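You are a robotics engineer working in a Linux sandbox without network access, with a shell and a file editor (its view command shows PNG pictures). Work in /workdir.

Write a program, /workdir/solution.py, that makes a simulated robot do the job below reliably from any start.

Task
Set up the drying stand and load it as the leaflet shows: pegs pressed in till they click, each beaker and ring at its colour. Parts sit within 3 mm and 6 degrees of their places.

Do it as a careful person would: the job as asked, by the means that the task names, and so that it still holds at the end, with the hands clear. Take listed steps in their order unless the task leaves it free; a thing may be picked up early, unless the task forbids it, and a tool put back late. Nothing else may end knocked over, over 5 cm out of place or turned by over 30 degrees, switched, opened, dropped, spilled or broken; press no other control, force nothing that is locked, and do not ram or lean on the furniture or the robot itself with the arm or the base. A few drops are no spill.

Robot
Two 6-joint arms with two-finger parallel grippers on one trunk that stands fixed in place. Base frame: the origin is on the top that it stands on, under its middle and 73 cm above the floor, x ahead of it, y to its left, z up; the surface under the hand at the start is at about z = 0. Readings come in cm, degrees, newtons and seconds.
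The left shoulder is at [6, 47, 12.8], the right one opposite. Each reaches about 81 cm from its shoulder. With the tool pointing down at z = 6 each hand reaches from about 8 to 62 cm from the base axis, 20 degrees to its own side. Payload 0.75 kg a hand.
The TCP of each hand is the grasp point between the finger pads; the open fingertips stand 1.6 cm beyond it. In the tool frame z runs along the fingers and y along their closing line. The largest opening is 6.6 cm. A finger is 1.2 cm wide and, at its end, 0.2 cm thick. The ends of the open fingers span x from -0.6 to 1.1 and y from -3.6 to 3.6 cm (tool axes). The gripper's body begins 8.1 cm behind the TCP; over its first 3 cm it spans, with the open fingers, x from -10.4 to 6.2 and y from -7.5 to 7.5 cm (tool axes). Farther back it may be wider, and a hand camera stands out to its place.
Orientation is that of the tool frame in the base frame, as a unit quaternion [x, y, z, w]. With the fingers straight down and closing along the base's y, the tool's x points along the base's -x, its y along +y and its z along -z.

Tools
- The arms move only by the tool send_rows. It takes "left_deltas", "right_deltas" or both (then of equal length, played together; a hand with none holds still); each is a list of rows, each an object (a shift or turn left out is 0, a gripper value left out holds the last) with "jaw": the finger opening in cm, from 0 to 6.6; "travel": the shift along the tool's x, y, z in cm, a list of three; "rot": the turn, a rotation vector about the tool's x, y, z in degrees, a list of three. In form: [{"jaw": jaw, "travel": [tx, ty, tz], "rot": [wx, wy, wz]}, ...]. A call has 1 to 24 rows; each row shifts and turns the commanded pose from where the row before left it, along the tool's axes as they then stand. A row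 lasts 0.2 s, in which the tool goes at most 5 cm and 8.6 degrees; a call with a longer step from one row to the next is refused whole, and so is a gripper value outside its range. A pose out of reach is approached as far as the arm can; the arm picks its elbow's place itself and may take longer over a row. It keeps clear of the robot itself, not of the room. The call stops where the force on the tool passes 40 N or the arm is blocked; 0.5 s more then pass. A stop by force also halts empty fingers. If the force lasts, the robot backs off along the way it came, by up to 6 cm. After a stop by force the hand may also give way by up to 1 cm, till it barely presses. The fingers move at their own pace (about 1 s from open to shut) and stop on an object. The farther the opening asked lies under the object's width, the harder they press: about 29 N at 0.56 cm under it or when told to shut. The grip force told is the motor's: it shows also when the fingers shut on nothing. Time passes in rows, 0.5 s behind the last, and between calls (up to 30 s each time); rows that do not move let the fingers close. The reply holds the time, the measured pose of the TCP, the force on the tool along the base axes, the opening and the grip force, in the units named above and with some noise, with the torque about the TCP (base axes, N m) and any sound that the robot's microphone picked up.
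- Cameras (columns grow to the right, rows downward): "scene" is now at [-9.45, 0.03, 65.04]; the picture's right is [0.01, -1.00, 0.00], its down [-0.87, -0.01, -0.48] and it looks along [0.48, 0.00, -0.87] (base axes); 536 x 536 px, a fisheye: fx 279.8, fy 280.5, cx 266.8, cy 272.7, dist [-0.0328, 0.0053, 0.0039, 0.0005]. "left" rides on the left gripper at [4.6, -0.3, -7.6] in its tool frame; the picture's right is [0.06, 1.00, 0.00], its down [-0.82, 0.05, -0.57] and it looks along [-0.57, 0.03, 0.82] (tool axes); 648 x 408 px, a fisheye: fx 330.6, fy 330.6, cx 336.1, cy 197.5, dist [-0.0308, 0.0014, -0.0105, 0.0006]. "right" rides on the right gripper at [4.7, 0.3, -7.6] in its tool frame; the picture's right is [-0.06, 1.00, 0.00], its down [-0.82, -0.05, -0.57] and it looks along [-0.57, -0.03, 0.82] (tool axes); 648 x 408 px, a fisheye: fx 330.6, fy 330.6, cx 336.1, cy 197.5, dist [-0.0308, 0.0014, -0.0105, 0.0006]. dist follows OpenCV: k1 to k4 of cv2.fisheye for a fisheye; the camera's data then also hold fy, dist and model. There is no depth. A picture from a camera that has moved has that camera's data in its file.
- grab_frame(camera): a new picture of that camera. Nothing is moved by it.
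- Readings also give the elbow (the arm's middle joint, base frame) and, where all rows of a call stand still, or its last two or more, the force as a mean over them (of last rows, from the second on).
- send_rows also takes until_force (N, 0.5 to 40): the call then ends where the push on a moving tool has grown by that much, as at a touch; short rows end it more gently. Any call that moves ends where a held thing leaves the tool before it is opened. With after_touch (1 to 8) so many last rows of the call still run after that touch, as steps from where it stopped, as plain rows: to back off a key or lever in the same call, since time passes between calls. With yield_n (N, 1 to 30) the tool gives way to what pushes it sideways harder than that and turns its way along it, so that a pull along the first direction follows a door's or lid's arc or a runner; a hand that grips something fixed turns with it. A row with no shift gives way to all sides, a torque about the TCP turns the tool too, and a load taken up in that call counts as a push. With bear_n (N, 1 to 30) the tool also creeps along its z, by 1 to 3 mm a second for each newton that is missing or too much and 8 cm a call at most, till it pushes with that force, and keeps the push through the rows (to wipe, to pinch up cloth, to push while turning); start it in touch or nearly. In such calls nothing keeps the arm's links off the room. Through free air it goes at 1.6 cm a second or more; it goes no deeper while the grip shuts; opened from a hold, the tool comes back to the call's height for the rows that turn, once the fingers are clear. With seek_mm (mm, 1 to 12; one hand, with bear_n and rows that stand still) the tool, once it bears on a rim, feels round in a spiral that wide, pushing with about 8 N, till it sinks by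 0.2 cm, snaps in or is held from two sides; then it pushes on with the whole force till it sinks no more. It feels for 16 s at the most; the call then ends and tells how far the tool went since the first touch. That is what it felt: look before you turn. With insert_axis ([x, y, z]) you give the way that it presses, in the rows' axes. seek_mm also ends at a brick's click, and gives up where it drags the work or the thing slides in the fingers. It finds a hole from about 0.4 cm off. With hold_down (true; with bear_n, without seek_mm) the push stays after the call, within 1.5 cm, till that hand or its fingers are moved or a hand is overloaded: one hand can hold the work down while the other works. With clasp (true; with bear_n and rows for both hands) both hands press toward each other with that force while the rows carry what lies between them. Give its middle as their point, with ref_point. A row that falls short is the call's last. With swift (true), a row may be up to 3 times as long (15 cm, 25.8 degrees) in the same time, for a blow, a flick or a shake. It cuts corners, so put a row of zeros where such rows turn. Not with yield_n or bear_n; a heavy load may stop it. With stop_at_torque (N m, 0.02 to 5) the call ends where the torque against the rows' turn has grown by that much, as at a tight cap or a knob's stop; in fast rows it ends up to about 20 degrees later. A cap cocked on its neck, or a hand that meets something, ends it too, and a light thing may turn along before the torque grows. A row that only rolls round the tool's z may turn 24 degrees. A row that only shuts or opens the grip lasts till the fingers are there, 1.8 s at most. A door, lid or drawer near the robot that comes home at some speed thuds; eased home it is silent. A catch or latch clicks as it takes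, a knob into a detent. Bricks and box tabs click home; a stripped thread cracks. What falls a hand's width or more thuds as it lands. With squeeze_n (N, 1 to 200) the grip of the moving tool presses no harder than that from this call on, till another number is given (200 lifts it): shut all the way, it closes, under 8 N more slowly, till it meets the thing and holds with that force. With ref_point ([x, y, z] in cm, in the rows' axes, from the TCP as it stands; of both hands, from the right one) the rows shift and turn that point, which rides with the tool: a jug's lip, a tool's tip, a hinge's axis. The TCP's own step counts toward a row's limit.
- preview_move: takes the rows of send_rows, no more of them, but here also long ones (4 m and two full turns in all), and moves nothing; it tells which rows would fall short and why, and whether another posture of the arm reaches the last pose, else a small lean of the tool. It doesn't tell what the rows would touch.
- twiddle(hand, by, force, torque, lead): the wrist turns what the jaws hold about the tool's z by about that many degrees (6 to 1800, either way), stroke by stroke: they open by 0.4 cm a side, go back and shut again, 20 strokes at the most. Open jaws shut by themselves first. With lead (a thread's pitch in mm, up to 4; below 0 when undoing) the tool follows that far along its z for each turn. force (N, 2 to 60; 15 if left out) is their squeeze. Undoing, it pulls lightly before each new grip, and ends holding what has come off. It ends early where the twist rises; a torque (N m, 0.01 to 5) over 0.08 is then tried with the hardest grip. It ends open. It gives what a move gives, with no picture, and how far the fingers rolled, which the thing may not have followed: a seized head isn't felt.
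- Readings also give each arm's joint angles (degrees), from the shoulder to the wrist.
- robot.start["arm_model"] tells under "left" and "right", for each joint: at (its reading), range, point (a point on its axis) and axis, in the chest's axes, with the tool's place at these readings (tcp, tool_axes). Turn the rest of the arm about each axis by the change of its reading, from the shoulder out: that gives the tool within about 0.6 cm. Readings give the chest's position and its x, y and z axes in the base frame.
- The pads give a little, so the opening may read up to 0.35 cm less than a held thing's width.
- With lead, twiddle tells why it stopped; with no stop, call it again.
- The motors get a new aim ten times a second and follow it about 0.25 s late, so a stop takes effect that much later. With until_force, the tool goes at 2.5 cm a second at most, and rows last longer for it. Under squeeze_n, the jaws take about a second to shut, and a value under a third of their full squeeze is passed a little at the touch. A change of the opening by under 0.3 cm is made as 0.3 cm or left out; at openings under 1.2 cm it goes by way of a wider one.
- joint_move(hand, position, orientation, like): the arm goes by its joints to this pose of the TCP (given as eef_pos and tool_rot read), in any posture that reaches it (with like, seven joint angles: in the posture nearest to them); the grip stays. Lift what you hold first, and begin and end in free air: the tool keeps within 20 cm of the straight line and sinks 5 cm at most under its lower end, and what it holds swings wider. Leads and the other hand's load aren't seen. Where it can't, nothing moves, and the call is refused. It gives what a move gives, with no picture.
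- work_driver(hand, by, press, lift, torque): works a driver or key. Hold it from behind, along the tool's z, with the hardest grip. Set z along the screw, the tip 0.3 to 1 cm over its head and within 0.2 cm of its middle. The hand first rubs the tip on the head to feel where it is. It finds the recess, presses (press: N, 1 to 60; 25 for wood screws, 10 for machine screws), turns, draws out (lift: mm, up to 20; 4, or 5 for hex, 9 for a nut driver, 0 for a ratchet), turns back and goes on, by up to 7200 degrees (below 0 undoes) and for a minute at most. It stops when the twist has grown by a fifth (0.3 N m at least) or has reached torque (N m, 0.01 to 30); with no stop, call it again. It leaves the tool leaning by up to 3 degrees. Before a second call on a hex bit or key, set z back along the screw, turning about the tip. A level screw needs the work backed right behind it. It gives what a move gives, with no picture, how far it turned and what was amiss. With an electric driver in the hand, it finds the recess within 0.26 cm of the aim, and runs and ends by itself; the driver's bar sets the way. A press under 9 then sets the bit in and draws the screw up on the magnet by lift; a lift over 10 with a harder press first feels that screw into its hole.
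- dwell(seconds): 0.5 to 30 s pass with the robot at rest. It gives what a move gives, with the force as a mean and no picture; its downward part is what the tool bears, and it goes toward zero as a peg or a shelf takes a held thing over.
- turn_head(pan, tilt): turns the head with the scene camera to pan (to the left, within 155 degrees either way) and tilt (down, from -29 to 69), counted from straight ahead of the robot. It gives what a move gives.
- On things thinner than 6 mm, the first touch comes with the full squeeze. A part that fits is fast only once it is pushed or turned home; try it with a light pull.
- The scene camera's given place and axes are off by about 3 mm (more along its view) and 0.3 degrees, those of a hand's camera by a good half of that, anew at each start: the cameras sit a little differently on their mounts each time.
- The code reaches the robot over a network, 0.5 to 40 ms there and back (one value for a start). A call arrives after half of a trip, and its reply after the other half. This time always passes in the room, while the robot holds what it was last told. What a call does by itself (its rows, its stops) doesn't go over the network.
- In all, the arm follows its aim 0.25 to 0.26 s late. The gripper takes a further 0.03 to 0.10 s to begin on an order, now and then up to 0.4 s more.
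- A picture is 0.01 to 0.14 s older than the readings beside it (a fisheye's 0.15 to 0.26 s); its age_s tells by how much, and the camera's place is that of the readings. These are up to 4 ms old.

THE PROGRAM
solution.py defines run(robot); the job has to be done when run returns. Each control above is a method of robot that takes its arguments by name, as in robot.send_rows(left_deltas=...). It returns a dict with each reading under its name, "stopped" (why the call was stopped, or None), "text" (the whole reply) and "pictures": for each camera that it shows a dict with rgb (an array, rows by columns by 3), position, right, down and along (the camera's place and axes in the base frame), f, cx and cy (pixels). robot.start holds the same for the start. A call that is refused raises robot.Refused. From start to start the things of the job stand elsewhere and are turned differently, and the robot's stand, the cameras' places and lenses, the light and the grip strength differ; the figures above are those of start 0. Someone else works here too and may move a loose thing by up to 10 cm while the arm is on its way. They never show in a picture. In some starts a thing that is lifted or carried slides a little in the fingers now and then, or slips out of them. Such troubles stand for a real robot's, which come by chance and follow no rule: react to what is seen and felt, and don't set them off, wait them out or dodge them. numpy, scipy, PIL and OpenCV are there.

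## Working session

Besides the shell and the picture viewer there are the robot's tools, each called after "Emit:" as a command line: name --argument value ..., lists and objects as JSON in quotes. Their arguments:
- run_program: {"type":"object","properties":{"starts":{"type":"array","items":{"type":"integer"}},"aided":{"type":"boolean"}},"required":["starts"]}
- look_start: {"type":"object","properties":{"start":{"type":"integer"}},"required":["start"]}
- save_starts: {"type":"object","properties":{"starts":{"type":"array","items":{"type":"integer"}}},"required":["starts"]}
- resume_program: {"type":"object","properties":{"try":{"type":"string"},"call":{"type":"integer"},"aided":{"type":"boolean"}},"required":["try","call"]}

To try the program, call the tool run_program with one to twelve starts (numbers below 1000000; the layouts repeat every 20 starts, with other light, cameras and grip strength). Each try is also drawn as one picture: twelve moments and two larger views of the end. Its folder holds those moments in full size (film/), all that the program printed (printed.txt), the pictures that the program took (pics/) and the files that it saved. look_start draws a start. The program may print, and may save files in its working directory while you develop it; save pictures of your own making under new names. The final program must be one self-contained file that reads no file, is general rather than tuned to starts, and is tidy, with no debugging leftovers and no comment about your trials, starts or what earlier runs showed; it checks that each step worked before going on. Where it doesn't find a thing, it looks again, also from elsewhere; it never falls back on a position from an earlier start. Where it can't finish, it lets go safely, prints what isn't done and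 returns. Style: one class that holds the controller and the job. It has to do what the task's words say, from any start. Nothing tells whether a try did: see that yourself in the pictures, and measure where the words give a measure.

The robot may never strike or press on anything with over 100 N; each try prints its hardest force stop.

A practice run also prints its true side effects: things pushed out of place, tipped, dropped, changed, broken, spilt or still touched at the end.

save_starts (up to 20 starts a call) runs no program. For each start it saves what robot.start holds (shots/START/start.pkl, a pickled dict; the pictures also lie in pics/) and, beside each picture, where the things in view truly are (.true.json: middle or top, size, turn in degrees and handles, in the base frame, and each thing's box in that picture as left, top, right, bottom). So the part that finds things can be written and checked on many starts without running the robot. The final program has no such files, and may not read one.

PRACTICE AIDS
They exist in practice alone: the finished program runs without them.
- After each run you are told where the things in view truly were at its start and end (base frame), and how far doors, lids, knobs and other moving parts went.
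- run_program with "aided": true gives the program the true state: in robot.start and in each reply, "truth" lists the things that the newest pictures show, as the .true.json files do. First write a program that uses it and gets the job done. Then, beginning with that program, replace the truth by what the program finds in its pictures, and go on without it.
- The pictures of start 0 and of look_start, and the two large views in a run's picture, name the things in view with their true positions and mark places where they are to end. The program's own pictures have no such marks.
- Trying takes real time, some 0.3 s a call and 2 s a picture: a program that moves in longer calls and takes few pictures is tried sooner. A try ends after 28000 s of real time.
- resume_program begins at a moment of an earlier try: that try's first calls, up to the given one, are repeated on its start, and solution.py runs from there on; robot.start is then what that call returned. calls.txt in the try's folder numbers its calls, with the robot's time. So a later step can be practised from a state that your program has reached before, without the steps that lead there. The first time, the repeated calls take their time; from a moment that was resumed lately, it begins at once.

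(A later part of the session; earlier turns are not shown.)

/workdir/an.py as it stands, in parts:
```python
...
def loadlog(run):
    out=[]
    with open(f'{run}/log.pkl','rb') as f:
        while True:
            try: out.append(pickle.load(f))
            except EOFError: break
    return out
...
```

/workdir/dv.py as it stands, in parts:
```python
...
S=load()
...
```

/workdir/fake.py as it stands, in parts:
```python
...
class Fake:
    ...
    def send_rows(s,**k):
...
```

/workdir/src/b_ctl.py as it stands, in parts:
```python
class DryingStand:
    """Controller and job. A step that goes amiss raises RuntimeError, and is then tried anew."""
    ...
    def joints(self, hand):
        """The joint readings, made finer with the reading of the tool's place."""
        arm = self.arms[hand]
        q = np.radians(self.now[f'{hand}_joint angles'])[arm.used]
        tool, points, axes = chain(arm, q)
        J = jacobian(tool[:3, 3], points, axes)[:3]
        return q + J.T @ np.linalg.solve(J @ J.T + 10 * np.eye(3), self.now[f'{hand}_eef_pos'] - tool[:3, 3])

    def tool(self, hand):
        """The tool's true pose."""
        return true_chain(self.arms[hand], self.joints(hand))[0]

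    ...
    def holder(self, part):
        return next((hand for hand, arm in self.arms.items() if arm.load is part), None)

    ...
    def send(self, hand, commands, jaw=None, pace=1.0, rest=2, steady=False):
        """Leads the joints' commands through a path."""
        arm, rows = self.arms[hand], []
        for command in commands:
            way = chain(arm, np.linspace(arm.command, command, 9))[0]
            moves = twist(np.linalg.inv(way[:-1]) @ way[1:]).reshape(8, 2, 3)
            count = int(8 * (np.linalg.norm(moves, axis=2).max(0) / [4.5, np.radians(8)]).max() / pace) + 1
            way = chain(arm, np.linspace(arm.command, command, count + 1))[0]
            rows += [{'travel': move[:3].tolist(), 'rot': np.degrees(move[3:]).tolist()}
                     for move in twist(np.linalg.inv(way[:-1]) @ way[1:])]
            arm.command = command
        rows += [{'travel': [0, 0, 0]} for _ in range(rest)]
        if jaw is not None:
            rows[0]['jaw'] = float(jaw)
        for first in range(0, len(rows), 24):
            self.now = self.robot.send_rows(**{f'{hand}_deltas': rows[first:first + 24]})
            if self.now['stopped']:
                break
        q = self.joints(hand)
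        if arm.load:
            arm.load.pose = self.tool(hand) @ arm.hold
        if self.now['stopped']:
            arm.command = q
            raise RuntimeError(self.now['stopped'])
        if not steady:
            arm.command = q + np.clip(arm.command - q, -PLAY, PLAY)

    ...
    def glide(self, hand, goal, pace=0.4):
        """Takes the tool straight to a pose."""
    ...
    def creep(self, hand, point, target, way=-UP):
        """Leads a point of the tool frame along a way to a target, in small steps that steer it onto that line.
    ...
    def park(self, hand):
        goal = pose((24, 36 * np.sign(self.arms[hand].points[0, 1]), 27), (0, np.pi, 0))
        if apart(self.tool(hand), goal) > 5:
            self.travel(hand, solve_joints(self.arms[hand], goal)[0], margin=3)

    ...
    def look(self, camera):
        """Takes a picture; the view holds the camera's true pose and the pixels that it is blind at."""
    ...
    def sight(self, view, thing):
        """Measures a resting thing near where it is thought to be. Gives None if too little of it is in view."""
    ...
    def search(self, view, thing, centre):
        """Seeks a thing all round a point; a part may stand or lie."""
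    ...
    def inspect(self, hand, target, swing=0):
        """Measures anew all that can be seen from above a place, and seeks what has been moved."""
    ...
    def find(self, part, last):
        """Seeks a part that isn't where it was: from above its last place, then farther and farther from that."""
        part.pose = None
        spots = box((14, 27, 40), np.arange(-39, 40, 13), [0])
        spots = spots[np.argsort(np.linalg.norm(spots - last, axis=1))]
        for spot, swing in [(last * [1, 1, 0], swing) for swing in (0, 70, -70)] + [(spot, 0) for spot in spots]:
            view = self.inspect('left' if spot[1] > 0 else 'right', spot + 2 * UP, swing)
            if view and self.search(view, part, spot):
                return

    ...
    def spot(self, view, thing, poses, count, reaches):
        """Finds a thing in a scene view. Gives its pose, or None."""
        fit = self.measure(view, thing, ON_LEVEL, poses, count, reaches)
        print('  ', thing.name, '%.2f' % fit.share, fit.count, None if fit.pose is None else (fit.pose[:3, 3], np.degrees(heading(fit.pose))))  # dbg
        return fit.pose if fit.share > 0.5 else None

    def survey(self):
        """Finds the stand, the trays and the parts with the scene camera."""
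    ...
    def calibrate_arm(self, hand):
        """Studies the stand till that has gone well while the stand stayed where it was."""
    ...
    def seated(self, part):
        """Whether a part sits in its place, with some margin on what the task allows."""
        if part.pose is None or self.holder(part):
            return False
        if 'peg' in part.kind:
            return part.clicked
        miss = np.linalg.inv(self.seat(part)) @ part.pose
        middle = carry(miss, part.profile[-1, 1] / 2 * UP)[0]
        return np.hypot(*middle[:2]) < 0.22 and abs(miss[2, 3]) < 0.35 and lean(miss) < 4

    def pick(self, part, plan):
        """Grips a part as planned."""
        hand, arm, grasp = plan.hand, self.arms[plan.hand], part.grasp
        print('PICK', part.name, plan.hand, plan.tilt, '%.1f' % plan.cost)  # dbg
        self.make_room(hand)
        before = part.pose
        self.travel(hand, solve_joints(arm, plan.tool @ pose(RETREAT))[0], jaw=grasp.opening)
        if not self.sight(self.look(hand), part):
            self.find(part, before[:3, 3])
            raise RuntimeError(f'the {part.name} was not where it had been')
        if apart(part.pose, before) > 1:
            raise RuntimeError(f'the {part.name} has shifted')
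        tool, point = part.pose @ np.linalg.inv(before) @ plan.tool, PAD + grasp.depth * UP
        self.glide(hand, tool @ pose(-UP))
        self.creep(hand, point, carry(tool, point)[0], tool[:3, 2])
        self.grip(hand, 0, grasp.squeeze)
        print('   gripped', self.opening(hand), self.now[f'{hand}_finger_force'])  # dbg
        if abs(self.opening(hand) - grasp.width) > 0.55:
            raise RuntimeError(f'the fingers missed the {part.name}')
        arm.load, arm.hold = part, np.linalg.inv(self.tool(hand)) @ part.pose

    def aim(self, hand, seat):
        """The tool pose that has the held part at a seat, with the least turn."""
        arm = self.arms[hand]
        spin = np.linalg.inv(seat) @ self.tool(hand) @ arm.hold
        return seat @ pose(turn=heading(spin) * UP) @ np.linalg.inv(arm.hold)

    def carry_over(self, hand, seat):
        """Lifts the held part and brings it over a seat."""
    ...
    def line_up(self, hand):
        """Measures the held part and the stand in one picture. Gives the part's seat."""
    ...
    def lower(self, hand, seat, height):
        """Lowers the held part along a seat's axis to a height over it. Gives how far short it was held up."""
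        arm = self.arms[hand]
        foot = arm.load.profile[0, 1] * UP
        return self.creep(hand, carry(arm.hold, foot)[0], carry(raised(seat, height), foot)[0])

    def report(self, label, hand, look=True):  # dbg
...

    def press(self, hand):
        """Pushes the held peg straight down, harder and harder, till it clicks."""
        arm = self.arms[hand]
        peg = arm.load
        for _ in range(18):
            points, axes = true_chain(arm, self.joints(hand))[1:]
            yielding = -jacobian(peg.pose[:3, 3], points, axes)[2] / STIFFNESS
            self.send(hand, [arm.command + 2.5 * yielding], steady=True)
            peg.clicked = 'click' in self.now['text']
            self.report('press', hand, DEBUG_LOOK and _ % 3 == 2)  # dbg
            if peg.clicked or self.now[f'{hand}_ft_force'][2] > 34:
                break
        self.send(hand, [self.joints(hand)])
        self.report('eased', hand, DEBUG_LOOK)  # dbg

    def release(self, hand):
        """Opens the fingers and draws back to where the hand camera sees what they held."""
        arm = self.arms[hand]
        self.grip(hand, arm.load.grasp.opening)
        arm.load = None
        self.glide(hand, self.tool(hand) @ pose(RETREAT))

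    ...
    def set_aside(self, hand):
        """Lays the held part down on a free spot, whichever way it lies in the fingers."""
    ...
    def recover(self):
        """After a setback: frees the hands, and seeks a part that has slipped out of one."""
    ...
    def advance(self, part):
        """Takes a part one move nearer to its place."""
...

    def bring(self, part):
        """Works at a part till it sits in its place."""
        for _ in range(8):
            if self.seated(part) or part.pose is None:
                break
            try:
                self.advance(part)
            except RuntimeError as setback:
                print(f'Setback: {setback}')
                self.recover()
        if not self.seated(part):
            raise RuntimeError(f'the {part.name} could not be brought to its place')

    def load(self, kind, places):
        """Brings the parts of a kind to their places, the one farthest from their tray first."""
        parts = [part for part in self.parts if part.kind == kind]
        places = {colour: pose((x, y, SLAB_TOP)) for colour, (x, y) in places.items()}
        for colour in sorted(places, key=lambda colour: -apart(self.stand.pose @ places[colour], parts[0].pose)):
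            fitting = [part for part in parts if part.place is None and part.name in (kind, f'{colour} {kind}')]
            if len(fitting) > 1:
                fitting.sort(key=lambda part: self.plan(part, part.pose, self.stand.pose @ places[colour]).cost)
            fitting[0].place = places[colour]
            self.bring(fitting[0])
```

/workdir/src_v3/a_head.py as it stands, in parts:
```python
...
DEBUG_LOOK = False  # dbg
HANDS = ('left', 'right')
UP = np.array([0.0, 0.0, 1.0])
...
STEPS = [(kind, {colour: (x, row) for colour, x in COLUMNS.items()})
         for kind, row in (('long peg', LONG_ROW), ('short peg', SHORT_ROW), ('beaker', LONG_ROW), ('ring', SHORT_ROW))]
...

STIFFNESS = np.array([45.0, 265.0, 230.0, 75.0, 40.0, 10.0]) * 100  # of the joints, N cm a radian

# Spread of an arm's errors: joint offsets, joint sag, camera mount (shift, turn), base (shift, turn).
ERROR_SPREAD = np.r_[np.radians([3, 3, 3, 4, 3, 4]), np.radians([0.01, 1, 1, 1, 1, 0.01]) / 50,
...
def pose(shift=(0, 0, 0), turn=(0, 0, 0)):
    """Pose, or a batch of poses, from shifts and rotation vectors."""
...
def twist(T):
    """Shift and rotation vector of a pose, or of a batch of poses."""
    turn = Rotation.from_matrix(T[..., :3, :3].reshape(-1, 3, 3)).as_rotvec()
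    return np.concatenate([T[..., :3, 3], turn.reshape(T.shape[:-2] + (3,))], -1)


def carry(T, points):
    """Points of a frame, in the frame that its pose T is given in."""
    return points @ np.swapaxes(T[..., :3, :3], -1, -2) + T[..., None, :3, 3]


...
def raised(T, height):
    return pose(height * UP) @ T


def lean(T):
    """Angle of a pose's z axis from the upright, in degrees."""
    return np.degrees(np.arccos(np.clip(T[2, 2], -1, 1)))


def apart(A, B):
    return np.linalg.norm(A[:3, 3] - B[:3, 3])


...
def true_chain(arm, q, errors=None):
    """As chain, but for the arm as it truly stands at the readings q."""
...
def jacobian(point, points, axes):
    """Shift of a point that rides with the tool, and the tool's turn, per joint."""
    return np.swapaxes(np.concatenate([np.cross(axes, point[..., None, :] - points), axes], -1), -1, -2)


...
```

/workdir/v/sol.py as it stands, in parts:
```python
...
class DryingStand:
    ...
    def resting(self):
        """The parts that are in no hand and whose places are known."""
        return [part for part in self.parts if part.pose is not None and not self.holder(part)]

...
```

```bash
cd /workdir && python3 - <<'E'
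from dv import *
log=loadlog('runs/010_start3')
for n,name,kw,d in log:
    if 24<=n<=70 or 120<=n<=148:
        for t in d.get('truth') or []:
            if name=='grab_frame' and (('peg' in t['name'] and 'tray' not in t['name'] and t['centre'][1]>-10) or 'base' in t['name']): print(n,t['name'][:12],t['centre'],t['foot_top_z'],t['yaw'],t['tilt'],{k:v for k,v in t.items() if k not in('name','centre','size','yaw','tilt','foot_top_z','box')})
print(log[43][3]['text'])
E
sed -n 112,175p runs/010_start3/printed.txt | cut -c1-170
```

```text
25 stone drying [28.9, 2.8, 2.7] [0.0, 5.4] 164.0 0 {}
25 long drying  [23.3, 1.2, 6.3] [2.3, 10.3] -56.0 1 {}
37 stone drying [28.9, 2.8, 2.7] [0.0, 5.4] 164.0 0 {}
37 long drying  [23.3, 1.2, 5.4] [1.4, 9.3] -56.0 1 {}
41 stone drying [28.9, 2.8, 2.7] [0.0, 5.4] 164.0 0 {}
41 long drying  [23.3, 1.1, 5.3] [1.3, 9.3] -56.0 0 {}
45 stone drying [28.9, 2.8, 2.7] [0.0, 5.4] 164.0 0 {}
45 long drying  [23.2, 1.0, 4.9] [0.9, 9.0] -56.0 3 {}
49 stone drying [28.9, 2.8, 2.7] [0.0, 5.4] 164.0 0 {}
49 long drying  [23.2, 1.0, 4.9] [0.9, 9.0] -56.0 2 {}
53 stone drying [28.9, 2.8, 2.7] [0.0, 5.4] 164.0 0 {}
53 long drying  [23.2, 1.0, 4.9] [0.9, 9.0] -56.0 2 {}
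57 stone drying [28.9, 2.8, 2.7] [0.0, 5.4] 164.0 0 {}
57 long drying  [23.2, 1.0, 4.9] [0.9, 9.0] -56.0 2 {}
61 stone drying [28.9, 2.8, 2.7] [0.0, 5.4] 164.0 0 {}
61 long drying  [23.2, 1.0, 4.9] [0.9, 9.0] -56.0 2 {}
65 stone drying [28.9, 2.8, 2.7] [0.0, 5.4] 164.0 0 {}
65 long drying  [23.2, 1.0, 4.9] [0.9, 8.9] -56.0 2 {}
68 stone drying [28.9, 2.8, 2.7] [0.0, 5.4] 164.0 0 {}
68 long drying  [23.2, 1.0, 4.9] [0.9, 8.9] -56.0 2 {}
70 stone drying [28.9, 2.8, 2.7] [0.0, 5.4] 164.0 0 {}
70 long drying  [23.2, 1.0, 4.9] [0.9, 8.9] -56.0 2 {}
120 stone drying [28.7, 3.5, 2.7] [0.0, 5.4] 161.0 0 {}
120 long drying  [22.8, 2.0, 5.4] [1.4, 9.4] -51.0 3 {}
124 stone drying [28.7, 3.5, 2.7] [0.0, 5.4] 161.0 0 {}
124 long drying  [22.9, 1.9, 5.3] [1.1, 9.4] -51.0 4 {}
128 stone drying [28.7, 3.5, 2.7] [0.0, 5.4] 161.0 0 {}
128 long drying  [22.9, 1.9, 5.0] [0.8, 9.1] -51.0 4 {}
132 stone drying [28.7, 3.5, 2.7] [0.0, 5.4] 161.0 0 {}
132 long drying  [22.9, 2.0, 4.9] [0.9, 9.0] -51.0 2 {}
136 stone drying [28.7, 3.5, 2.7] [0.0, 5.4] 161.0 0 {}
136 long drying  [22.9, 2.1, 4.9] [0.9, 8.9] -50.0 1 {}
140 stone drying [28.7, 3.5, 2.7] [0.0, 5.4] 161.0 0 {}
140 long drying  [22.9, 2.1, 4.9] [0.9, 8.9] -50.0 1 {}
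142 stone drying [28.7, 3.5, 2.7] [0.0, 5.4] 161.0 0 {}
142 long drying  [22.9, 2.1, 4.9] [0.9, 8.9] -50.0 1 {}
146 stone drying [28.7, 3.5, 2.7] [0.0, 5.4] 161.0 0 {}
146 long drying  [22.9, 2.1, 4.9] [0.9, 8.9] -50.0 1 {}
148 stone drying [28.7, 3.5, 2.7] [0.0, 5.4] 161.0 0 {}
148 long drying  [22.9, 2.1, 4.9] [0.9, 8.9] -50.0 1 {}
time: 78.4
left_eef_pos: [23.89, 36.15, 27.01]
left_tool_rot: [0.002, 1.0, -0.003, 0.0]
left_ft_force: [5.8, -2.3, 4.8]
left_mean force: [4.88, -3.47, 4.51]
left_moment: [0.13, 0.02, 0.03]
left_opening: 6.6
left_finger_force: 0.2
left_joint angles: [31.0, -27.9, 0.0, 108.5, 0.3, 99.2, 30.8]
left_elbow: [-1.51, 51.5, 42.09]
right_eef_pos: [23.53, 1.55, 5.85]
right_tool_rot: [-0.573, 0.818, -0.035, 0.022]
right_ft_force: [1.2, 5.7, 18.8]
right_mean force: [2.21, 6.82, 19.41]
right_moment: [-0.23, 0.22, -0.06]
right_opening: 1.04
right_finger_force: 33.0
right_joint angles: [72.0, 36.6, 0.0, 67.9, -4.8, 75.9, 3.1]
right_elbow: [13.0, -25.4, 33.31]
right joints allow a turn about the tool's z of: [170.0, -170.0]
chest position: [0.01, 0.01, 12.79]
chest axes: [[1.0, 0.0, 0.0001], [0.0, 1.0, 0.0], [-0.0001, 0.0, 1.0]]
head pan, tilt: [0.0, 58.0]
heard: snap
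   (state 92 )
   (state 92 )
[95] None ['heard: pop']
Setback: something is in the way of the left hand
   (state 96 )
   (state 96 )
[97 left]
   hold long peg 0.87 71 [ 0.88  0.17  0.23  0.37 -0.92  0.  ] 1.04
[99 left]
   hold long peg 0.86 72 [-0.09 -0.07 -0.09  0.14 -0.85  0.  ] 1.04
   sight stand 0.93 173 [ 3.24  8.14 -1.56  0.16 -0.03 -4.57]
   creep 4.8 [ 2.11 -0.34  0.  ] [-0.8, 4.3, 1.0]
   creep 3.3 [ 1.96 -0.7   0.  ] [-1.3, 6.3, 1.0]
   creep 1.1 [ 1.51 -0.44  0.  ] [-3.7, 13.7, -1.4]
   creep 1.1 [ 1.02 -0.12  0.  ] [-5.0, 12.6, -1.3]
   creep -0.6 [ 0.45 -0.36  0.  ] [-5.6, 12.0, -1.2]
[106 left]
   hold long peg 0.96 80 [ 0.09  0.32  0.21 -0.59 -2.54  0.01] 1.04
   sight stand 0.94 173 [-0.04 -0.54 -0.08  0.18  0.09 -0.16]
   creep 15.7 [0.11 0.78 0.  ] [-5.6, 12.0, -1.2]
   creep 15.5 [-0.66  0.22  0.  ] [-3.7, 8.7, 0.7]
   creep 14.8 [-1.06  1.72  0.  ] [-2.0, 1.9, 3.7]
   creep 12.8 [-0.73  0.71  0.  ] [1.8, -3.7, 3.6]
   creep 11.8 [-0.53  0.75  0.  ] [0.7, -4.6, 2.6]
   creep 11.0 [-0.51  0.17  0.  ] [1.2, -4.2, 4.1]
   creep 9.1 [-0.09 -0.37  0.  ] [1.5, -6.9, 6.8]
   creep 6.8 [ 0.32 -1.07  0.  ] [1.1, -4.3, 7.2]
   creep 6.8 [ 0.21 -1.06  0.  ] [0.3, -3.5, 7.0]
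   creep 6.8 [ 0.21 -1.06  0.  ] [-0.2, 2.1, 7.5]
   creep 6.8 [ 0.21 -0.95  0.  ] [-3.4, 8.2, 6.8]
   creep 6.7 [ 0.1  -0.52  0.  ] [-4.8, 13.0, 7.8]
   creep 6.5 [-0.67  1.    0.  ] [-3.4, 9.6, 10.5]
   creep 6.4 [-0.81  1.53  0.  ] [-1.9, 4.3, 10.2]
   before read [-0.91  0.78  7.41] lean [ 1.65 -1.72] e [-0.12  1.09  0.33  0.16 -0.77  0.03] [-1.9, 4.3, 10.2]
[120 left]
   before SEEN 0.93 [ 0.3  -0.46  7.27] lean [ 2.31 -0.73] slip [-1.98  0.63  0.12  1.07 -0.16 -0.  ]
   press read [-2.43  2.2   6.57] lean [ 2.   -2.12] e [-0.09  1.35  0.36  0.18 -0.17  0.03] [2.6, -6.8, 15.0]
   press read [-2.42  2.13  6.47] lean [ 2.03 -2.17] e [-0.09  1.67  0.42  0.19 -0.13  0.13] [-2.7, 8.7, 12.7]
   press read [-2.14  1.99  5.67] lean [ 2.   -2.14] e [-0.1   1.91  0.47  0.2  -0.09  0.13] [-2.0, 3.6, 16.9]
[124 left]
   press SEEN 0.92 [ 0.02 -0.22  5.83] lean [ 1.66 -0.58] slip [-3.31  1.04  0.3   0.94  0.99  0.  ]
   press read [-2.14  1.99  5.57] lean [ 2.   -2.13] e [-0.1   2.16  0.64  0.21 -0.15  0.04] [1.9, -2.5, 19.8]
   press read [-2.24  2.31  3.08] lean [ 1.94 -2.07] e [-0.11  2.14  0.81  0.21 -0.02  0.04] [0.5, -1.0, 20.3]
   press read [-2.43  2.17  2.98] lean [ 1.86 -2.16] e [-0.03  2.41  0.94  0.11 -0.04  0.24] [2.3, -6.0, 24.3]
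[128 left]
   press SEEN 0.98 [-0.04 -0.22  3.04] lean [1.84 0.37] slip [-3.54  0.93  0.21  1.96  1.29  0.  ]
[129] None ['heard: snap']
   press read [-2.33  1.38  1.89] lean [ 1.79 -2.09] e [0.01 2.66 0.92 0.13 0.01 0.44] [1.5, -5.4, 25.0]
   press read [-2.3   1.02  1.59] lean [ 1.76 -2.02] e [ 0.03  2.9   1.05  0.15 -0.08  0.34] [-2.2, 3.9, 25.1]
   press read [-1.97  0.2   1.1 ] lean [ 1.7  -1.92] e [ 0.05  3.2   1.05  0.17 -0.14  0.24] [1.2, -1.1, 27.8]
[132 left]
   press SEEN 0.94 [ 0.08 -0.55  2.12] lean [ 2.47 -1.22] slip [-2.55 -0.13  1.03  0.9  -0.42 -0.  ]
   press read [-1.21 -0.44 -1.77] lean [ 1.45 -1.63] e [ 0.04  3.14  1.18  0.17 -0.24  0.25] [-0.4, 2.2, 26.1]
   press read [-1.24 -1.16 -6.16] lean [ 1.26 -1.6 ] e [0.16 3.11 0.97 0.05 0.21 0.25] [-3.2, 8.1, 24.8]
   press read [-1.19 -1.12 -6.16] lean [ 1.2  -1.65] e [ 0.19  3.37  1.14 -0.03  0.13  0.25] [1.5, -2.8, 27.5]
[136 left]
   press SEEN 0.80 [-0.14 -0.7  -1.94] lean [ 2.4  -1.57] slip [-1.27 -0.51  4.25  0.6  -1.12  0.  ]
   press read [-1.04 -1.39 -6.86] lean [ 1.22 -1.5 ] e [0.14 3.56 1.29 0.09 0.03 0.25] [-0.1, 1.1, 29.4]
   press read [-1.11 -1.27 -6.95] lean [ 1.14 -1.59] e [ 0.2   3.8   1.47 -0.02 -0.03  0.35] [1.7, -3.7, 33.0]
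   press read [-1.11 -1.27 -6.95] lean [ 1.14 -1.59] e [ 0.2   4.06  1.63 -0.01 -0.11  0.36] [0.0, 0.9, 34.3]
[140 left]
   press SEEN 0.69 [-0.17 -0.67 -2.63] lean [ 0.5  -2.18] slip [-0.99 -0.49  4.23 -1.01 -0.03 -0.  ]
   eased read [-1.17 -1.3  -6.76] lean [ 1.19 -1.55] e [-0.03  0.02  0.    0.09 -0.01  0.1 ] [2.4, -6.8, 5.2]
[142 left]
```

```bash
cd /workdir && cat > edit.py <<'E'
"""source editing helpers"""
import re
class Src:
    def __init__(s,name): s.p='/workdir/src/'+name; s.s=open(s.p).read()
    def __enter__(s): return s
    def __exit__(s,t,*a):
        if t is None: open(s.p,'w').write(s.s)
    def rep(s,a,b,n=1):
        assert s.s.count(a)>=1 and (n==0 or s.s.count(a)==n),(s.s.count(a),a); s.s=s.s.replace(a,b)
    def span(s,name):
        m=re.search(r'^    def %s\(self.*?(?=\n    def |\n    # -----|\Z)'%name,s.s,re.S|re.M) or re.search(r'^def %s\(.*?(?=\n\ndef |\n\n# -----|\Z)'%name,s.s,re.S|re.M)
        assert m,name; return m
    def method(s,name,new):
        m=s.span(name); s.s=s.s[:m.start()]+new.strip('\n')+'\n'+s.s[m.end():] if new else s.s[:m.start()]+s.s[m.end()+1:]
    def after(s,name,new):
        m=s.span(name); s.s=s.s[:m.end()]+('\n' if new.strip('\n').startswith(' ') else '\n\n')+new.strip('\n')+'\n'+s.s[m.end():]
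E
python3 - <<'E'
from edit import Src
with Src('b_ctl.py') as s:
    s.rep('''            if self.now['stopped']:
                break
        q = self.joints(hand)''','''            self.listen(arm.load)
            if self.now['stopped']:
                break
        q = self.joints(hand)''')
    s.after('resting','''
    def listen(self, part):
        """Notes when the held peg is heard to snap into its hole, or to pop out of it."""
        heard = self.now['text'].partition('heard:')[2]
        if part and 'peg' in part.kind and heard:
            part.clicked = ('snap' in heard or 'click' in heard or part.clicked) and 'pop' not in heard
''')
    s.rep('''        self.creep(hand, point, carry(tool, point)[0], tool[:3, 2])
''','''        if self.creep(hand, point, carry(tool, point)[0], tool[:3, 2]) > 0.4:
            raise RuntimeError(f'the fingers met something beside the {part.name}')
''')
    s.method('press','''
    def press(self, hand):
        """Pushes the held peg straight down, harder and harder, till it clicks, and then once more to seat it.

        Each joint is led by just what it yields under the push, so that the peg isn't forced sideways."""
        arm = self.arms[hand]
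        for _ in range(18):
            clicked = arm.load.clicked
            points, axes = true_chain(arm, self.joints(hand))[1:]
            yielding = -jacobian(arm.load.pose[:3, 3], points, axes)[2] / STIFFNESS
            self.send(hand, [arm.command + PRESS_STEP * yielding], steady=True)
            self.report('press', hand, False)  # dbg
            if clicked or self.now[f'{hand}_ft_force'][2] > PRESS_LIMIT:
                break
        self.send(hand, [self.joints(hand)])
''')
    s.method('put','''
    def insert(self, hand):
        """Brings the held part over its place on the stand and lowers it there."""
        part = self.arms[hand].load
        self.carry_over(hand, self.seat(part))
        seat = self.line_up(hand)
        self.glide(hand, raised(self.aim(hand, seat), part.grasp.entry + 1), 0.3)
        if part.kind in ('beaker', 'ring'):
            self.glide(hand, raised(self.aim(hand, seat), 1.2), 0.3)
        else:
            self.lower(hand, seat, part.grasp.entry + 0.4)
        if self.lower(hand, self.line_up(hand), 0.1) > (0.85 if 'peg' in part.kind else 0.3):
            raise RuntimeError(f'the {part.name} did not go into its place')

    def put(self, hand):
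        """Puts the held part into its place, lets go and measures where it sits."""
        part = self.arms[hand].load
        if 'peg' not in part.kind or apart(part.pose, self.seat(part)) > 0.9:
            self.insert(hand)
        self.report('before', hand, DEBUG_LOOK)  # dbg
        if 'peg' in part.kind:
            self.press(hand)
        self.release(hand)
        view = self.look(hand)
        self.sight(view, self.stand)
        if part.clicked:
            part.pose = self.seat(part)
        seen = self.sight(view, part)
        print('   PLACED', part.name, seen, part.clicked, twist(np.linalg.inv(self.seat(part)) @ part.pose)[:3] * 10, 'lean %.1f' % lean(part.pose))  # dbg
        if not seen and not part.clicked:
            self.find(part, part.pose[:3, 3])
''')
    s.method('bring','''
    def bring(self, part):
        """Works at a part till it sits in its place."""
        for _ in range(12):
            try:
                self.recover()
                if self.seated(part) or part.pose is None:
                    break
                self.advance(part)
            except (RuntimeError, self.robot.Refused) as setback:
                print(f'Setback: {setback}')
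        if not self.seated(part):
            raise RuntimeError(f'the {part.name} could not be brought to its place')
''')
    s.rep('''        for colour in sorted(places, key=lambda colour: -apart''','''        middle = np.mean([part.pose[:3, 3] for part in parts], 0)
        self.inspect(nearer_hand(middle), middle + 2 * UP)
        for colour in sorted(places, key=lambda colour: -apart''')
    s.rep("self.inspect('left' if spot[1] > 0 else 'right', spot","self.inspect(nearer_hand(spot), spot")
    s.after('load','''
    def review(self):
        """Looks over the loaded stand, and puts right what has left its place."""
        for _ in range(3):
            middle = self.stand.pose[:3, 3]
            self.inspect(nearer_hand(middle), middle + 4 * UP)
            astray = [part for part in self.parts if not self.seated(part)]
            for part in self.parts:  # dbg
                print('   REVIEW', part.name, twist(np.linalg.inv(self.seat(part)) @ part.pose)[:3] * 10, 'lean %.1f' % lean(part.pose))  # dbg
            if not astray:
                break
            for part in astray:
                self.bring(part)

    def stand_clear(self):
        """Lays down what is still held, and takes both hands away."""
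        for hand, arm in self.arms.items():
            try:
                if arm.load and not arm.load.clicked:
                    self.set_aside(hand)
                elif arm.load:
                    self.release(hand)
                self.park(hand)
            except (RuntimeError, self.robot.Refused) as setback:
                print(f'The {hand} hand could not stand clear: {setback}')

    def run(self):
        try:
            self.survey()
            for hand in HANDS:
                self.calibrate_arm(hand)
            for kind, places in STEPS:
                self.load(kind, places)
            self.review()
        except (RuntimeError, self.robot.Refused) as reason:
            print(f'Giving up: {reason}')
        self.stand_clear()
        undone = [part.name for part in self.parts if not self.seated(part)]
        print(f'Not in its place: {", ".join(undone)}' if undone else 'The drying stand is set up and loaded.')
''')
    s.rep("if part.pose is None or self.holder(part):\n            return False","if part.pose is None or part.place is None or self.holder(part):\n            return False")
with Src('a_head.py') as s:
    s.rep("STIFFNESS = np.array([45.0, 265.0, 230.0, 75.0, 40.0, 10.0]) * 100  # of the joints, N cm a radian\n","STIFFNESS = np.array([45.0, 265.0, 230.0, 75.0, 40.0, 10.0]) * 100  # of the joints, N cm a radian\nPRESS_STEP, PRESS_LIMIT = 2.5, 34.0  # N\n")
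    s.after('apart','''
def nearer_hand(point):
    return 'left' if point[1] > 0 else 'right'
''')
E
cat > src/zz_run.py <<'E'


def run(robot):
    DryingStand(robot).run()
E
cat > exp_full.py <<'E'


def EXPERIMENT(job, robot):
    job.run()
E
cat > build.sh <<'E'
#!/bin/bash
# build.sh final | build.sh dev [experiment file]
cd /workdir
if [ "$1" = final ]; then cat src/[a-y]_*.py src/zz_run.py | python3 strip.py > solution.py; else cat src/[a-y]_*.py src/z_dev.py ${2:-exp_full.py} > solution.py; fi
python3 -m py_compile solution.py && wc -l solution.py
E
cat > strip.py <<'E'
import sys,re
s=''.join(l for l in sys.stdin if not l.rstrip().endswith('# dbg'))
s=re.sub(r'\n\n\n+(    [^ ])',r'\n\n\1',s); s=re.sub(r'\n\n\n\n+','\n\n\n',s)
sys.stdout.write(s)
E
./build.sh dev; cat fake.py | head -70; cat t19.py
```

```text
1321 solution.py
"""kinematic dry run without pictures: catches coding errors before a try"""
from dv import *
class Fake:
    class Refused(Exception): pass
    def __init__(s,i):
        s.start=pickle.load(open(f'/workdir/shots/{i}/start.pkl','rb')); s.now={k:v for k,v in s.start.items() if k!='pictures'}; s.now['stopped']=None;  s.now['text']=''
        s.arms={h:S.make_arm(s.start['arm_model'][h],s.start['chest position']) for h in S.HANDS}; s.q={h:s.arms[h].rest.copy() for h in S.HANDS}; s.rows=0; s.calls=0; s.p={h:s.q[h].copy() for h in S.HANDS}
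    def turn_head(s,**k): return dict(s.now)
    def dwell(s,**k): return dict(s.now)
    def grab_frame(s,camera): return dict(pictures={camera:s.start['pictures'][camera]},text='',stopped=None)
    def send_rows(s,**k):
        s.calls+=1
        for h in S.HANDS:
            rows=k.get(h+'_deltas',[]); assert len(rows)<=24
            for r in rows:
                t=np.array(r.get('travel',[0,0,0]),float); w=np.array(r.get('rot',[0,0,0]),float); assert np.linalg.norm(t)<=5 and np.linalg.norm(w)<=8.6,(t,w)
                T=S.chain(s.arms[h],s.q[h])[0]@S.pose(t,np.radians(w)); s.q[h],ok=S.solve_joints(s.arms[h],T,S.chain,s.q[h]); s.rows+=1
                if not ok: print('UNREACHED',np.degrees(s.q[h]))
                s.p[h]=np.clip(s.p[h],s.q[h]-.85*S.PLAY,s.q[h]+.85*S.PLAY)
                if 'jaw' in r: s.now[h+'_opening']=r['jaw']
            T=S.chain(s.arms[h],s.p[h])[0]; s.now[h+'_eef_pos']=T[:3,3].tolist(); s.now[h+'_joint angles']=np.insert(np.degrees(s.p[h]),2,0).tolist()
        return dict(s.now)
if __name__=='__main__':
    for i in map(int,sys.argv[1:]):
        r=Fake(i); job=S.DryingStand(r); t=time.time(); job.survey(); print(time.time()-t)
        for h in S.HANDS:
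            for al,d,sw,ti in S.CALIBRATION_VIEWS:
                t=time.time(); g=job.viewpoint(h,S.carry(job.stand.pose,np.array([al,0,2.]))[0],d,sw,ti,3); t1=time.time(); job.travel(h,g)
                print(h,np.degrees(g),job.tool(h)[:3,3],'%.2f %.2f'%(t1-t,time.time()-t1),r.rows)
            job.park(h)
from dv import *
import fake
r=fake.Fake(int(sys.argv[1])); job=S.DryingStand(r); job.survey()
S.DryingStand.measure=lambda s,view,thing,*a,**k: types.SimpleNamespace(pose=thing.pose,share=1.,count=100,size=100,information=np.eye(6)*1e4)
S.DryingStand.balance=lambda s,v:None
def grip(s,hand,jaw,squeeze=200):
    if jaw==0: jaw=min(s.resting(),key=lambda p:np.linalg.norm(S.carry(p.pose,p.grasp.height*S.UP)[0]-s.tool(hand)[:3,3])+('peg' in p.kind and p.clicked)*5).grasp.width
    s.now=s.robot.send_rows(**{hand+'_deltas':[{'jaw':jaw}]})
S.DryingStand.grip=grip
def press(s,hand,seat): s.glide(hand,s.aim(hand,seat)); s.arms[hand].load.clicked=True
if len(sys.argv)<3: S.DryingStand.press=press
for h in S.HANDS: job.calibrate_arm(h)
job.inspect('right', job.peg_tray.pose[:3, 3] + 3 * S.UP)
for st in S.STEPS: job.load(*st)
print(r.calls,r.rows)
```

```bash
cd /workdir && cat > t19.py <<'E'
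from dv import *
import fake
r=fake.Fake(int(sys.argv[1])); r.now['left_ft_force']=r.now['right_ft_force']=[0,0,0]; job=S.DryingStand(r); job.survey(); job.survey=lambda:None
S.DryingStand.measure=lambda s,view,thing,*a,**k: types.SimpleNamespace(pose=thing.pose,share=1.,count=100,size=100,information=np.eye(6)*1e4)
S.DryingStand.balance=lambda s,v:None
def grip(s,hand,jaw,squeeze=200):
    if jaw==0: jaw=min(s.resting(),key=lambda p:np.linalg.norm(S.carry(p.pose,p.grasp.height*S.UP)[0]-s.tool(hand)[:3,3])+('peg' in p.kind and p.clicked)*5).grasp.width
    s.now=s.robot.send_rows(**{hand+'_deltas':[{'jaw':jaw}]})
S.DryingStand.grip=grip
def press(s,hand): s.arms[hand].load.clicked=True
S.DryingStand.press=press
job.run()
print(r.calls,r.rows)
E
time python3 t19.py 3 | grep -E "PICK|PLACED|Setback|Giving|Not in|The |Trace|Error|UNRE|^[0-9]" | cut -c1-150
```

```text
PICK long peg right 0 0.0
   PLACED long peg True True [0. 0. 0.] lean 0.0
PICK long peg right 0 0.0
   PLACED long peg True True [ 0. -0.  0.] lean 0.0
PICK long peg right 0 0.3
   PLACED long peg True True [ 0. -0.  0.] lean 0.0
PICK short peg right 10 0.9
   PLACED short peg True True [0. 0. 0.] lean 0.0
PICK short peg right 10 1.2
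   PLACED short peg True True [-0.  0.  0.] lean 0.0
PICK short peg right 20 2.1
   PLACED short peg True True [-0. -0.  0.] lean 0.0
PICK pink beaker left 20 1.0
   PLACED pink beaker True False [0.24 0.24 1.6 ] lean 0.0
PICK blue beaker left 10 0.2
   PLACED blue beaker True False [0.2  0.14 1.  ] lean 0.0
PICK yellow beaker left 10 0.1
   PLACED yellow beaker True False [0.27 0.24 1.  ] lean 0.0
PICK pink ring left 10 0.2
   PLACED pink ring True False [0.07 0.09 1.  ] lean 0.0
PICK yellow ring left 10 0.5
   PLACED yellow ring True False [-0.01 -0.02  1.  ] lean 0.2
PICK blue ring left 10 0.7
   PLACED blue ring True False [0.15 0.1  1.59] lean 0.0
PICK brush right 45 3.5
   PLACED brush True False [0.01 0.03 1.23] lean 0.1
The drying stand is set up and loaded.
316 1450
real	0m16.521s
user	0m14.972s
sys	0m0.747s
```

Emit:
run_program --starts '[3]' --aided true

```text
start 3: the program ran to its end; ended at 1299 s after 1195 calls; force stops 0; side effects: none; picture: runs/011_start3/film.png
truly, at the start (base frame, cm): stone drying stand base middle [28.9, 2.8, 2.7], turned 164.0 degrees; pink beaker middle [37.2, 22.5, 4.6], turned -94.0 degrees; pink beaker ring middle [29.3, 30.6, 1.5], turned -94.0 degrees; yellow beaker middle [38.1, 37.7, 4.6], turned -94.0 degrees; yellow beaker ring middle [28.8, 23.5, 1.5], turned -94.0 degrees; blue beaker middle [37.7, 30.1, 4.6], turned -94.0 degrees; blue beaker ring middle [29.7, 37.8, 1.5], turned -94.0 degrees; small green brush middle [26.4, -28.3, 6.8], turned -81.0 degrees; long drying peg middle [38.3, -19.9, 4.8], turned -81.0 degrees; short drying peg middle [32.3, -20.8, 3.6], turned -81.0 degrees; long drying peg middle [39.2, -26.4, 4.8], turned -81.0 degrees; short drying peg middle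 [33.3, -27.3, 3.6], turned -81.0 degrees; long drying peg middle [40.2, -32.8, 4.8], turned -81.0 degrees; short drying peg middle [34.3, -33.7, 3.6], turned -81.0 degrees; teal peg tray middle [33.3, -27.3, 1.7], turned -81.0 degrees; white beaker tray middle [33.5, 30.4, 0.7], turned -94.0 degrees
truly, at the end (base frame, cm): stone drying stand base middle [28.9, 2.8, 2.7], turned 164.0 degrees; pink beaker middle [37.9, -3.1, 5.9], turned -96.0 degrees; pink beaker ring middle [39.9, 3.6, 2.8], turned -120.0 degrees; yellow beaker middle [30.5, -1.1, 5.9], turned -138.0 degrees; yellow beaker ring middle [32.5, 5.7, 2.8], turned -110.0 degrees; blue beaker middle [23.4, 1.1, 5.9], turned -110.0 degrees; blue beaker ring middle [25.2, 7.9, 2.8], turned -170.0 degrees; small green brush middle [18.1, 5.9, 8.1], turned 140.0 degrees; short drying peg middle [25.2, 7.9, 3.8], turned -91.0 degrees; short drying peg middle [39.8, 3.7, 3.7], turned 110.0 degrees; short drying peg middle [32.5, 5.8, 3.7], turned -24.0 degrees; white beaker tray middle [33.5, 30.4, 0.7], turned -94.0 degrees; teal peg tray middle [32.9, -27.5, 1.7], turned -82.0 degrees; yellow t-shirt middle [38.3, 53.5, 1.1], its own corners (two of the hem, then the upper outer ends) [[49.3, 56.3, 1.3], [49.2, 48.7, 0.8], [41.3, 46.9, 0.9], [41.3, 59.8, 1.1]], the middle of its top edge [49.5, 54.0, 0.9], 28% lying open
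 right]
   hold brush 0.94 50 [ 0.17 -0.14  0.06 -0.24 -0.05 -0.  ] 1.24
   sight stand 1.00 74 [ 0.1   0.19 -0.12  0.07  0.04 -0.02]
   creep 36.7 [0.23 0.64 0.  ] [0.0, -2.5, 2.9]
   creep 34.4 [ 0.25 -0.54  0.  ] [-0.4, -1.1, 3.0]
   creep 33.4 [ 0.18 -0.41  0.  ] [-0.3, 1.3, 4.1]
   creep 30.6 [ 0.27 -0.85  0.  ] [-0.1, 1.5, 3.7]
   creep 28.9 [0.03 0.   0.  ] [-0.2, 2.0, 4.2]
   creep 27.7 [ 0.19 -0.25  0.  ] [0.1, 1.1, 3.3]
   creep 24.9 [-0.32 -0.27  0.  ] [0.8, 1.9, 3.9]
   creep 21.7 [-0.31 -0.17  0.  ] [0.4, 1.6, 3.9]
   creep 19.8 [-0.2  -0.07  0.  ] [0.5, 0.9, 3.4]
   creep 16.6 [-0.22 -0.22  0.  ] [0.3, 1.4, 5.1]
   creep 14.4 [-0.24 -0.32  0.  ] [-0.3, 1.3, 3.7]
   creep 12.5 [ 0.55 -0.67  0.  ] [0.2, 4.5, 3.6]
   creep 10.6 [0.41 0.16 0.  ] [0.0, 5.6, 2.9]
   creep 8.6 [0.24 0.41 0.  ] [-0.2, 1.2, 4.4]
   creep 6.1 [0.5 0.2 0. ] [-0.1, 2.0, 4.4]
   creep 3.9 [0.44 0.35 0.  ] [-0.7, 1.9, 4.2]
   creep 1.0 [0.33 0.45 0.  ] [-0.1, 1.0, 4.2]
   creep 1.0 [0.33 0.45 0.  ] [-1.3, 1.8, 3.7]
   creep 0.1 [0.03 0.25 0.  ] [-0.2, 1.8, 4.5]
   before read [-0.04  0.25  1.1 ] lean [-0.19  0.79] e [-0.28  0.73  0.4  -0.08 -0.25  0.04] [-0.2, 1.8, 4.5]
[1191 right]
   sight stand 1.00 22 [ 0.29  0.24  0.26 -0.01 -0.03 -0.03]
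   sight brush 1.00 29 [ 0.04 -2.78 -2.25  0.06  0.57  0.  ]
   PLACED brush True False [-0.94 -2.41 -1.12] lean 0.7
[1194 left]
   sight stand 0.94 84 [-0.52  1.4  -0.46 -0.05  0.07 -0.58]
   sight pink beaker 0.98 63 [ 0.65  0.14  0.15  0.32 -0.22 -0.  ]
   sight yellow beaker 0.97 70 [ 0.1   0.17 -0.14 -0.    0.06  0.  ]
   sight blue beaker 0.93 67 [-0.07  0.04 -0.19  0.04  0.11 -0.  ]
   sight pink ring 0.77 23 [-0.09  0.89  0.09  0.13  0.17  0.  ]
   sight yellow ring 0.84 46 [ 0.7   0.13 -1.07  0.03 -0.42 -0.  ]
   sight blue ring 1.00 40 [-0.27  0.27  0.23  0.32 -0.09  0.  ]
   REVIEW long peg [0.09 0.14 1.43] lean 0.4
   REVIEW long peg [ 0.03 -0.05  1.29] lean 2.7
   REVIEW long peg [0.04 0.02 1.47] lean 0.8
   REVIEW short peg [0.03 0.54 1.81] lean 3.7
   REVIEW short peg [0.06 0.08 1.75] lean 2.4
   REVIEW short peg [0.08 0.22 1.65] lean 2.5
   REVIEW pink beaker [-0.95  0.17  0.48] lean 0.6
   REVIEW yellow beaker [-0.21  1.5  -0.31] lean 0.1
   REVIEW blue beaker [-1.14  0.07 -0.1 ] lean 0.3
   REVIEW pink ring [-0.74 -0.53  0.92] lean 1.9
   REVIEW yellow ring [-1.27 -0.17 -0.64] lean 1.7
   REVIEW blue ring [-0.48 -0.48  0.61] lean 1.6
   REVIEW brush [-0.94 -2.41 -1.12] lean 0.8
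The drying stand is set up and loaded.
```

```bash
cd /workdir; grep -E "PICK|PLACED|Setback|Giving|Not in|The |Trace|Error|heard|stopped|REVIEW|search" runs/011_start3/printed.txt | cut -c1-170
```

```text
PICK long peg right 0 0.2
[74] None ['heard: snap']
   PLACED long peg True True [0.09 0.14 1.43] lean 0.4
PICK long peg right 0 0.2
[114] None ['heard: snap']
   PLACED long peg True True [0.04 0.02 1.47] lean 0.8
PICK long peg right 0 0.4
[162] None ['heard: snap']
   PLACED long peg True True [ 0.03 -0.05  1.29] lean 2.6
PICK short peg right 10 1.0
[217] None ['heard: snap']
   PLACED short peg True True [0.03 0.54 1.81] lean 3.3
PICK short peg right 10 1.4
Setback: the short peg did not go into its place
Setback: the short peg did not go into its place
[298] None ['heard: snap']
   PLACED short peg True True [0.08 0.22 1.65] lean 2.3
PICK short peg right 20 1.8
Setback: the short peg did not go into its place
Setback: the short peg did not go into its place
Setback: the short peg did not go into its place
[411] None ['heard: snap']
   PLACED short peg True True [0.06 0.08 1.75] lean 2.6
PICK pink beaker left 20 1.1
   PLACED pink beaker True False [-0.38  0.52  0.33] lean 0.5
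PICK blue beaker left 10 0.2
   PLACED blue beaker True False [-1.22  0.1   0.09] lean 0.4
PICK yellow beaker left 10 0.1
   PLACED yellow beaker True False [-0.04  1.59 -0.16] lean 0.2
PICK pink ring left 10 0.2
   PLACED pink ring True False [-0.67  0.36  0.82] lean 1.5
PICK yellow ring left 0 1.5
   PLACED yellow ring True False [-0.56 -0.07  0.43] lean 1.7
PICK blue ring left 0 0.9
   PLACED blue ring True False [-0.37 -0.11  0.39] lean 1.8
PICK brush right 45 3.5
   PLACED brush True False [-1.19 -2.36 -1.2 ] lean 0.4
PICK brush left 45 5.3
   PLACED brush True False [-1.23 -4.41 -1.9 ] lean 0.1
PICK brush left 45 5.4
   PLACED brush True False [-1.21 -4.25 -2.34] lean 0.2
PICK brush right 40 5.5
   PLACED brush True False [-1.02 -3.93 -1.39] lean 1.3
PICK brush left 45 6.4
   PLACED brush True False [-0.44 -1.91 -2.3 ] lean 1.4
PICK brush left 45 5.4
   PLACED brush True False [-0.9  -3.83 -2.12] lean 0.2
PICK brush left 45 5.5
   PLACED brush True False [-1.08 -4.55 -1.98] lean 0.4
PICK brush left 45 5.5
   PLACED brush True False [-0.56 -1.94 -2.17] lean 1.3
PICK brush left 45 5.4
   PLACED brush True False [-0.54 -3.3  -2.2 ] lean 0.3
PICK brush left 45 5.7
   PLACED brush True False [-1.29 -3.1  -2.33] lean 1.1
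PICK brush left 45 5.5
   PLACED brush True False [-1.38 -4.32 -2.39] lean 0.4
PICK brush right 40 5.6
   PLACED brush True False [-0.94 -2.41 -1.12] lean 0.7
   REVIEW long peg [0.09 0.14 1.43] lean 0.4
   REVIEW long peg [ 0.03 -0.05  1.29] lean 2.7
   REVIEW long peg [0.04 0.02 1.47] lean 0.8
   REVIEW short peg [0.03 0.54 1.81] lean 3.7
   REVIEW short peg [0.06 0.08 1.75] lean 2.4
   REVIEW short peg [0.08 0.22 1.65] lean 2.5
   REVIEW pink beaker [-0.95  0.17  0.48] lean 0.6
   REVIEW yellow beaker [-0.21  1.5  -0.31] lean 0.1
   REVIEW blue beaker [-1.14  0.07 -0.1 ] lean 0.3
   REVIEW pink ring [-0.74 -0.53  0.92] lean 1.9
   REVIEW yellow ring [-1.27 -0.17 -0.64] lean 1.7
   REVIEW blue ring [-0.48 -0.48  0.61] lean 1.6
   REVIEW brush [-0.94 -2.41 -1.12] lean 0.8
The drying stand is set up and loaded.
```

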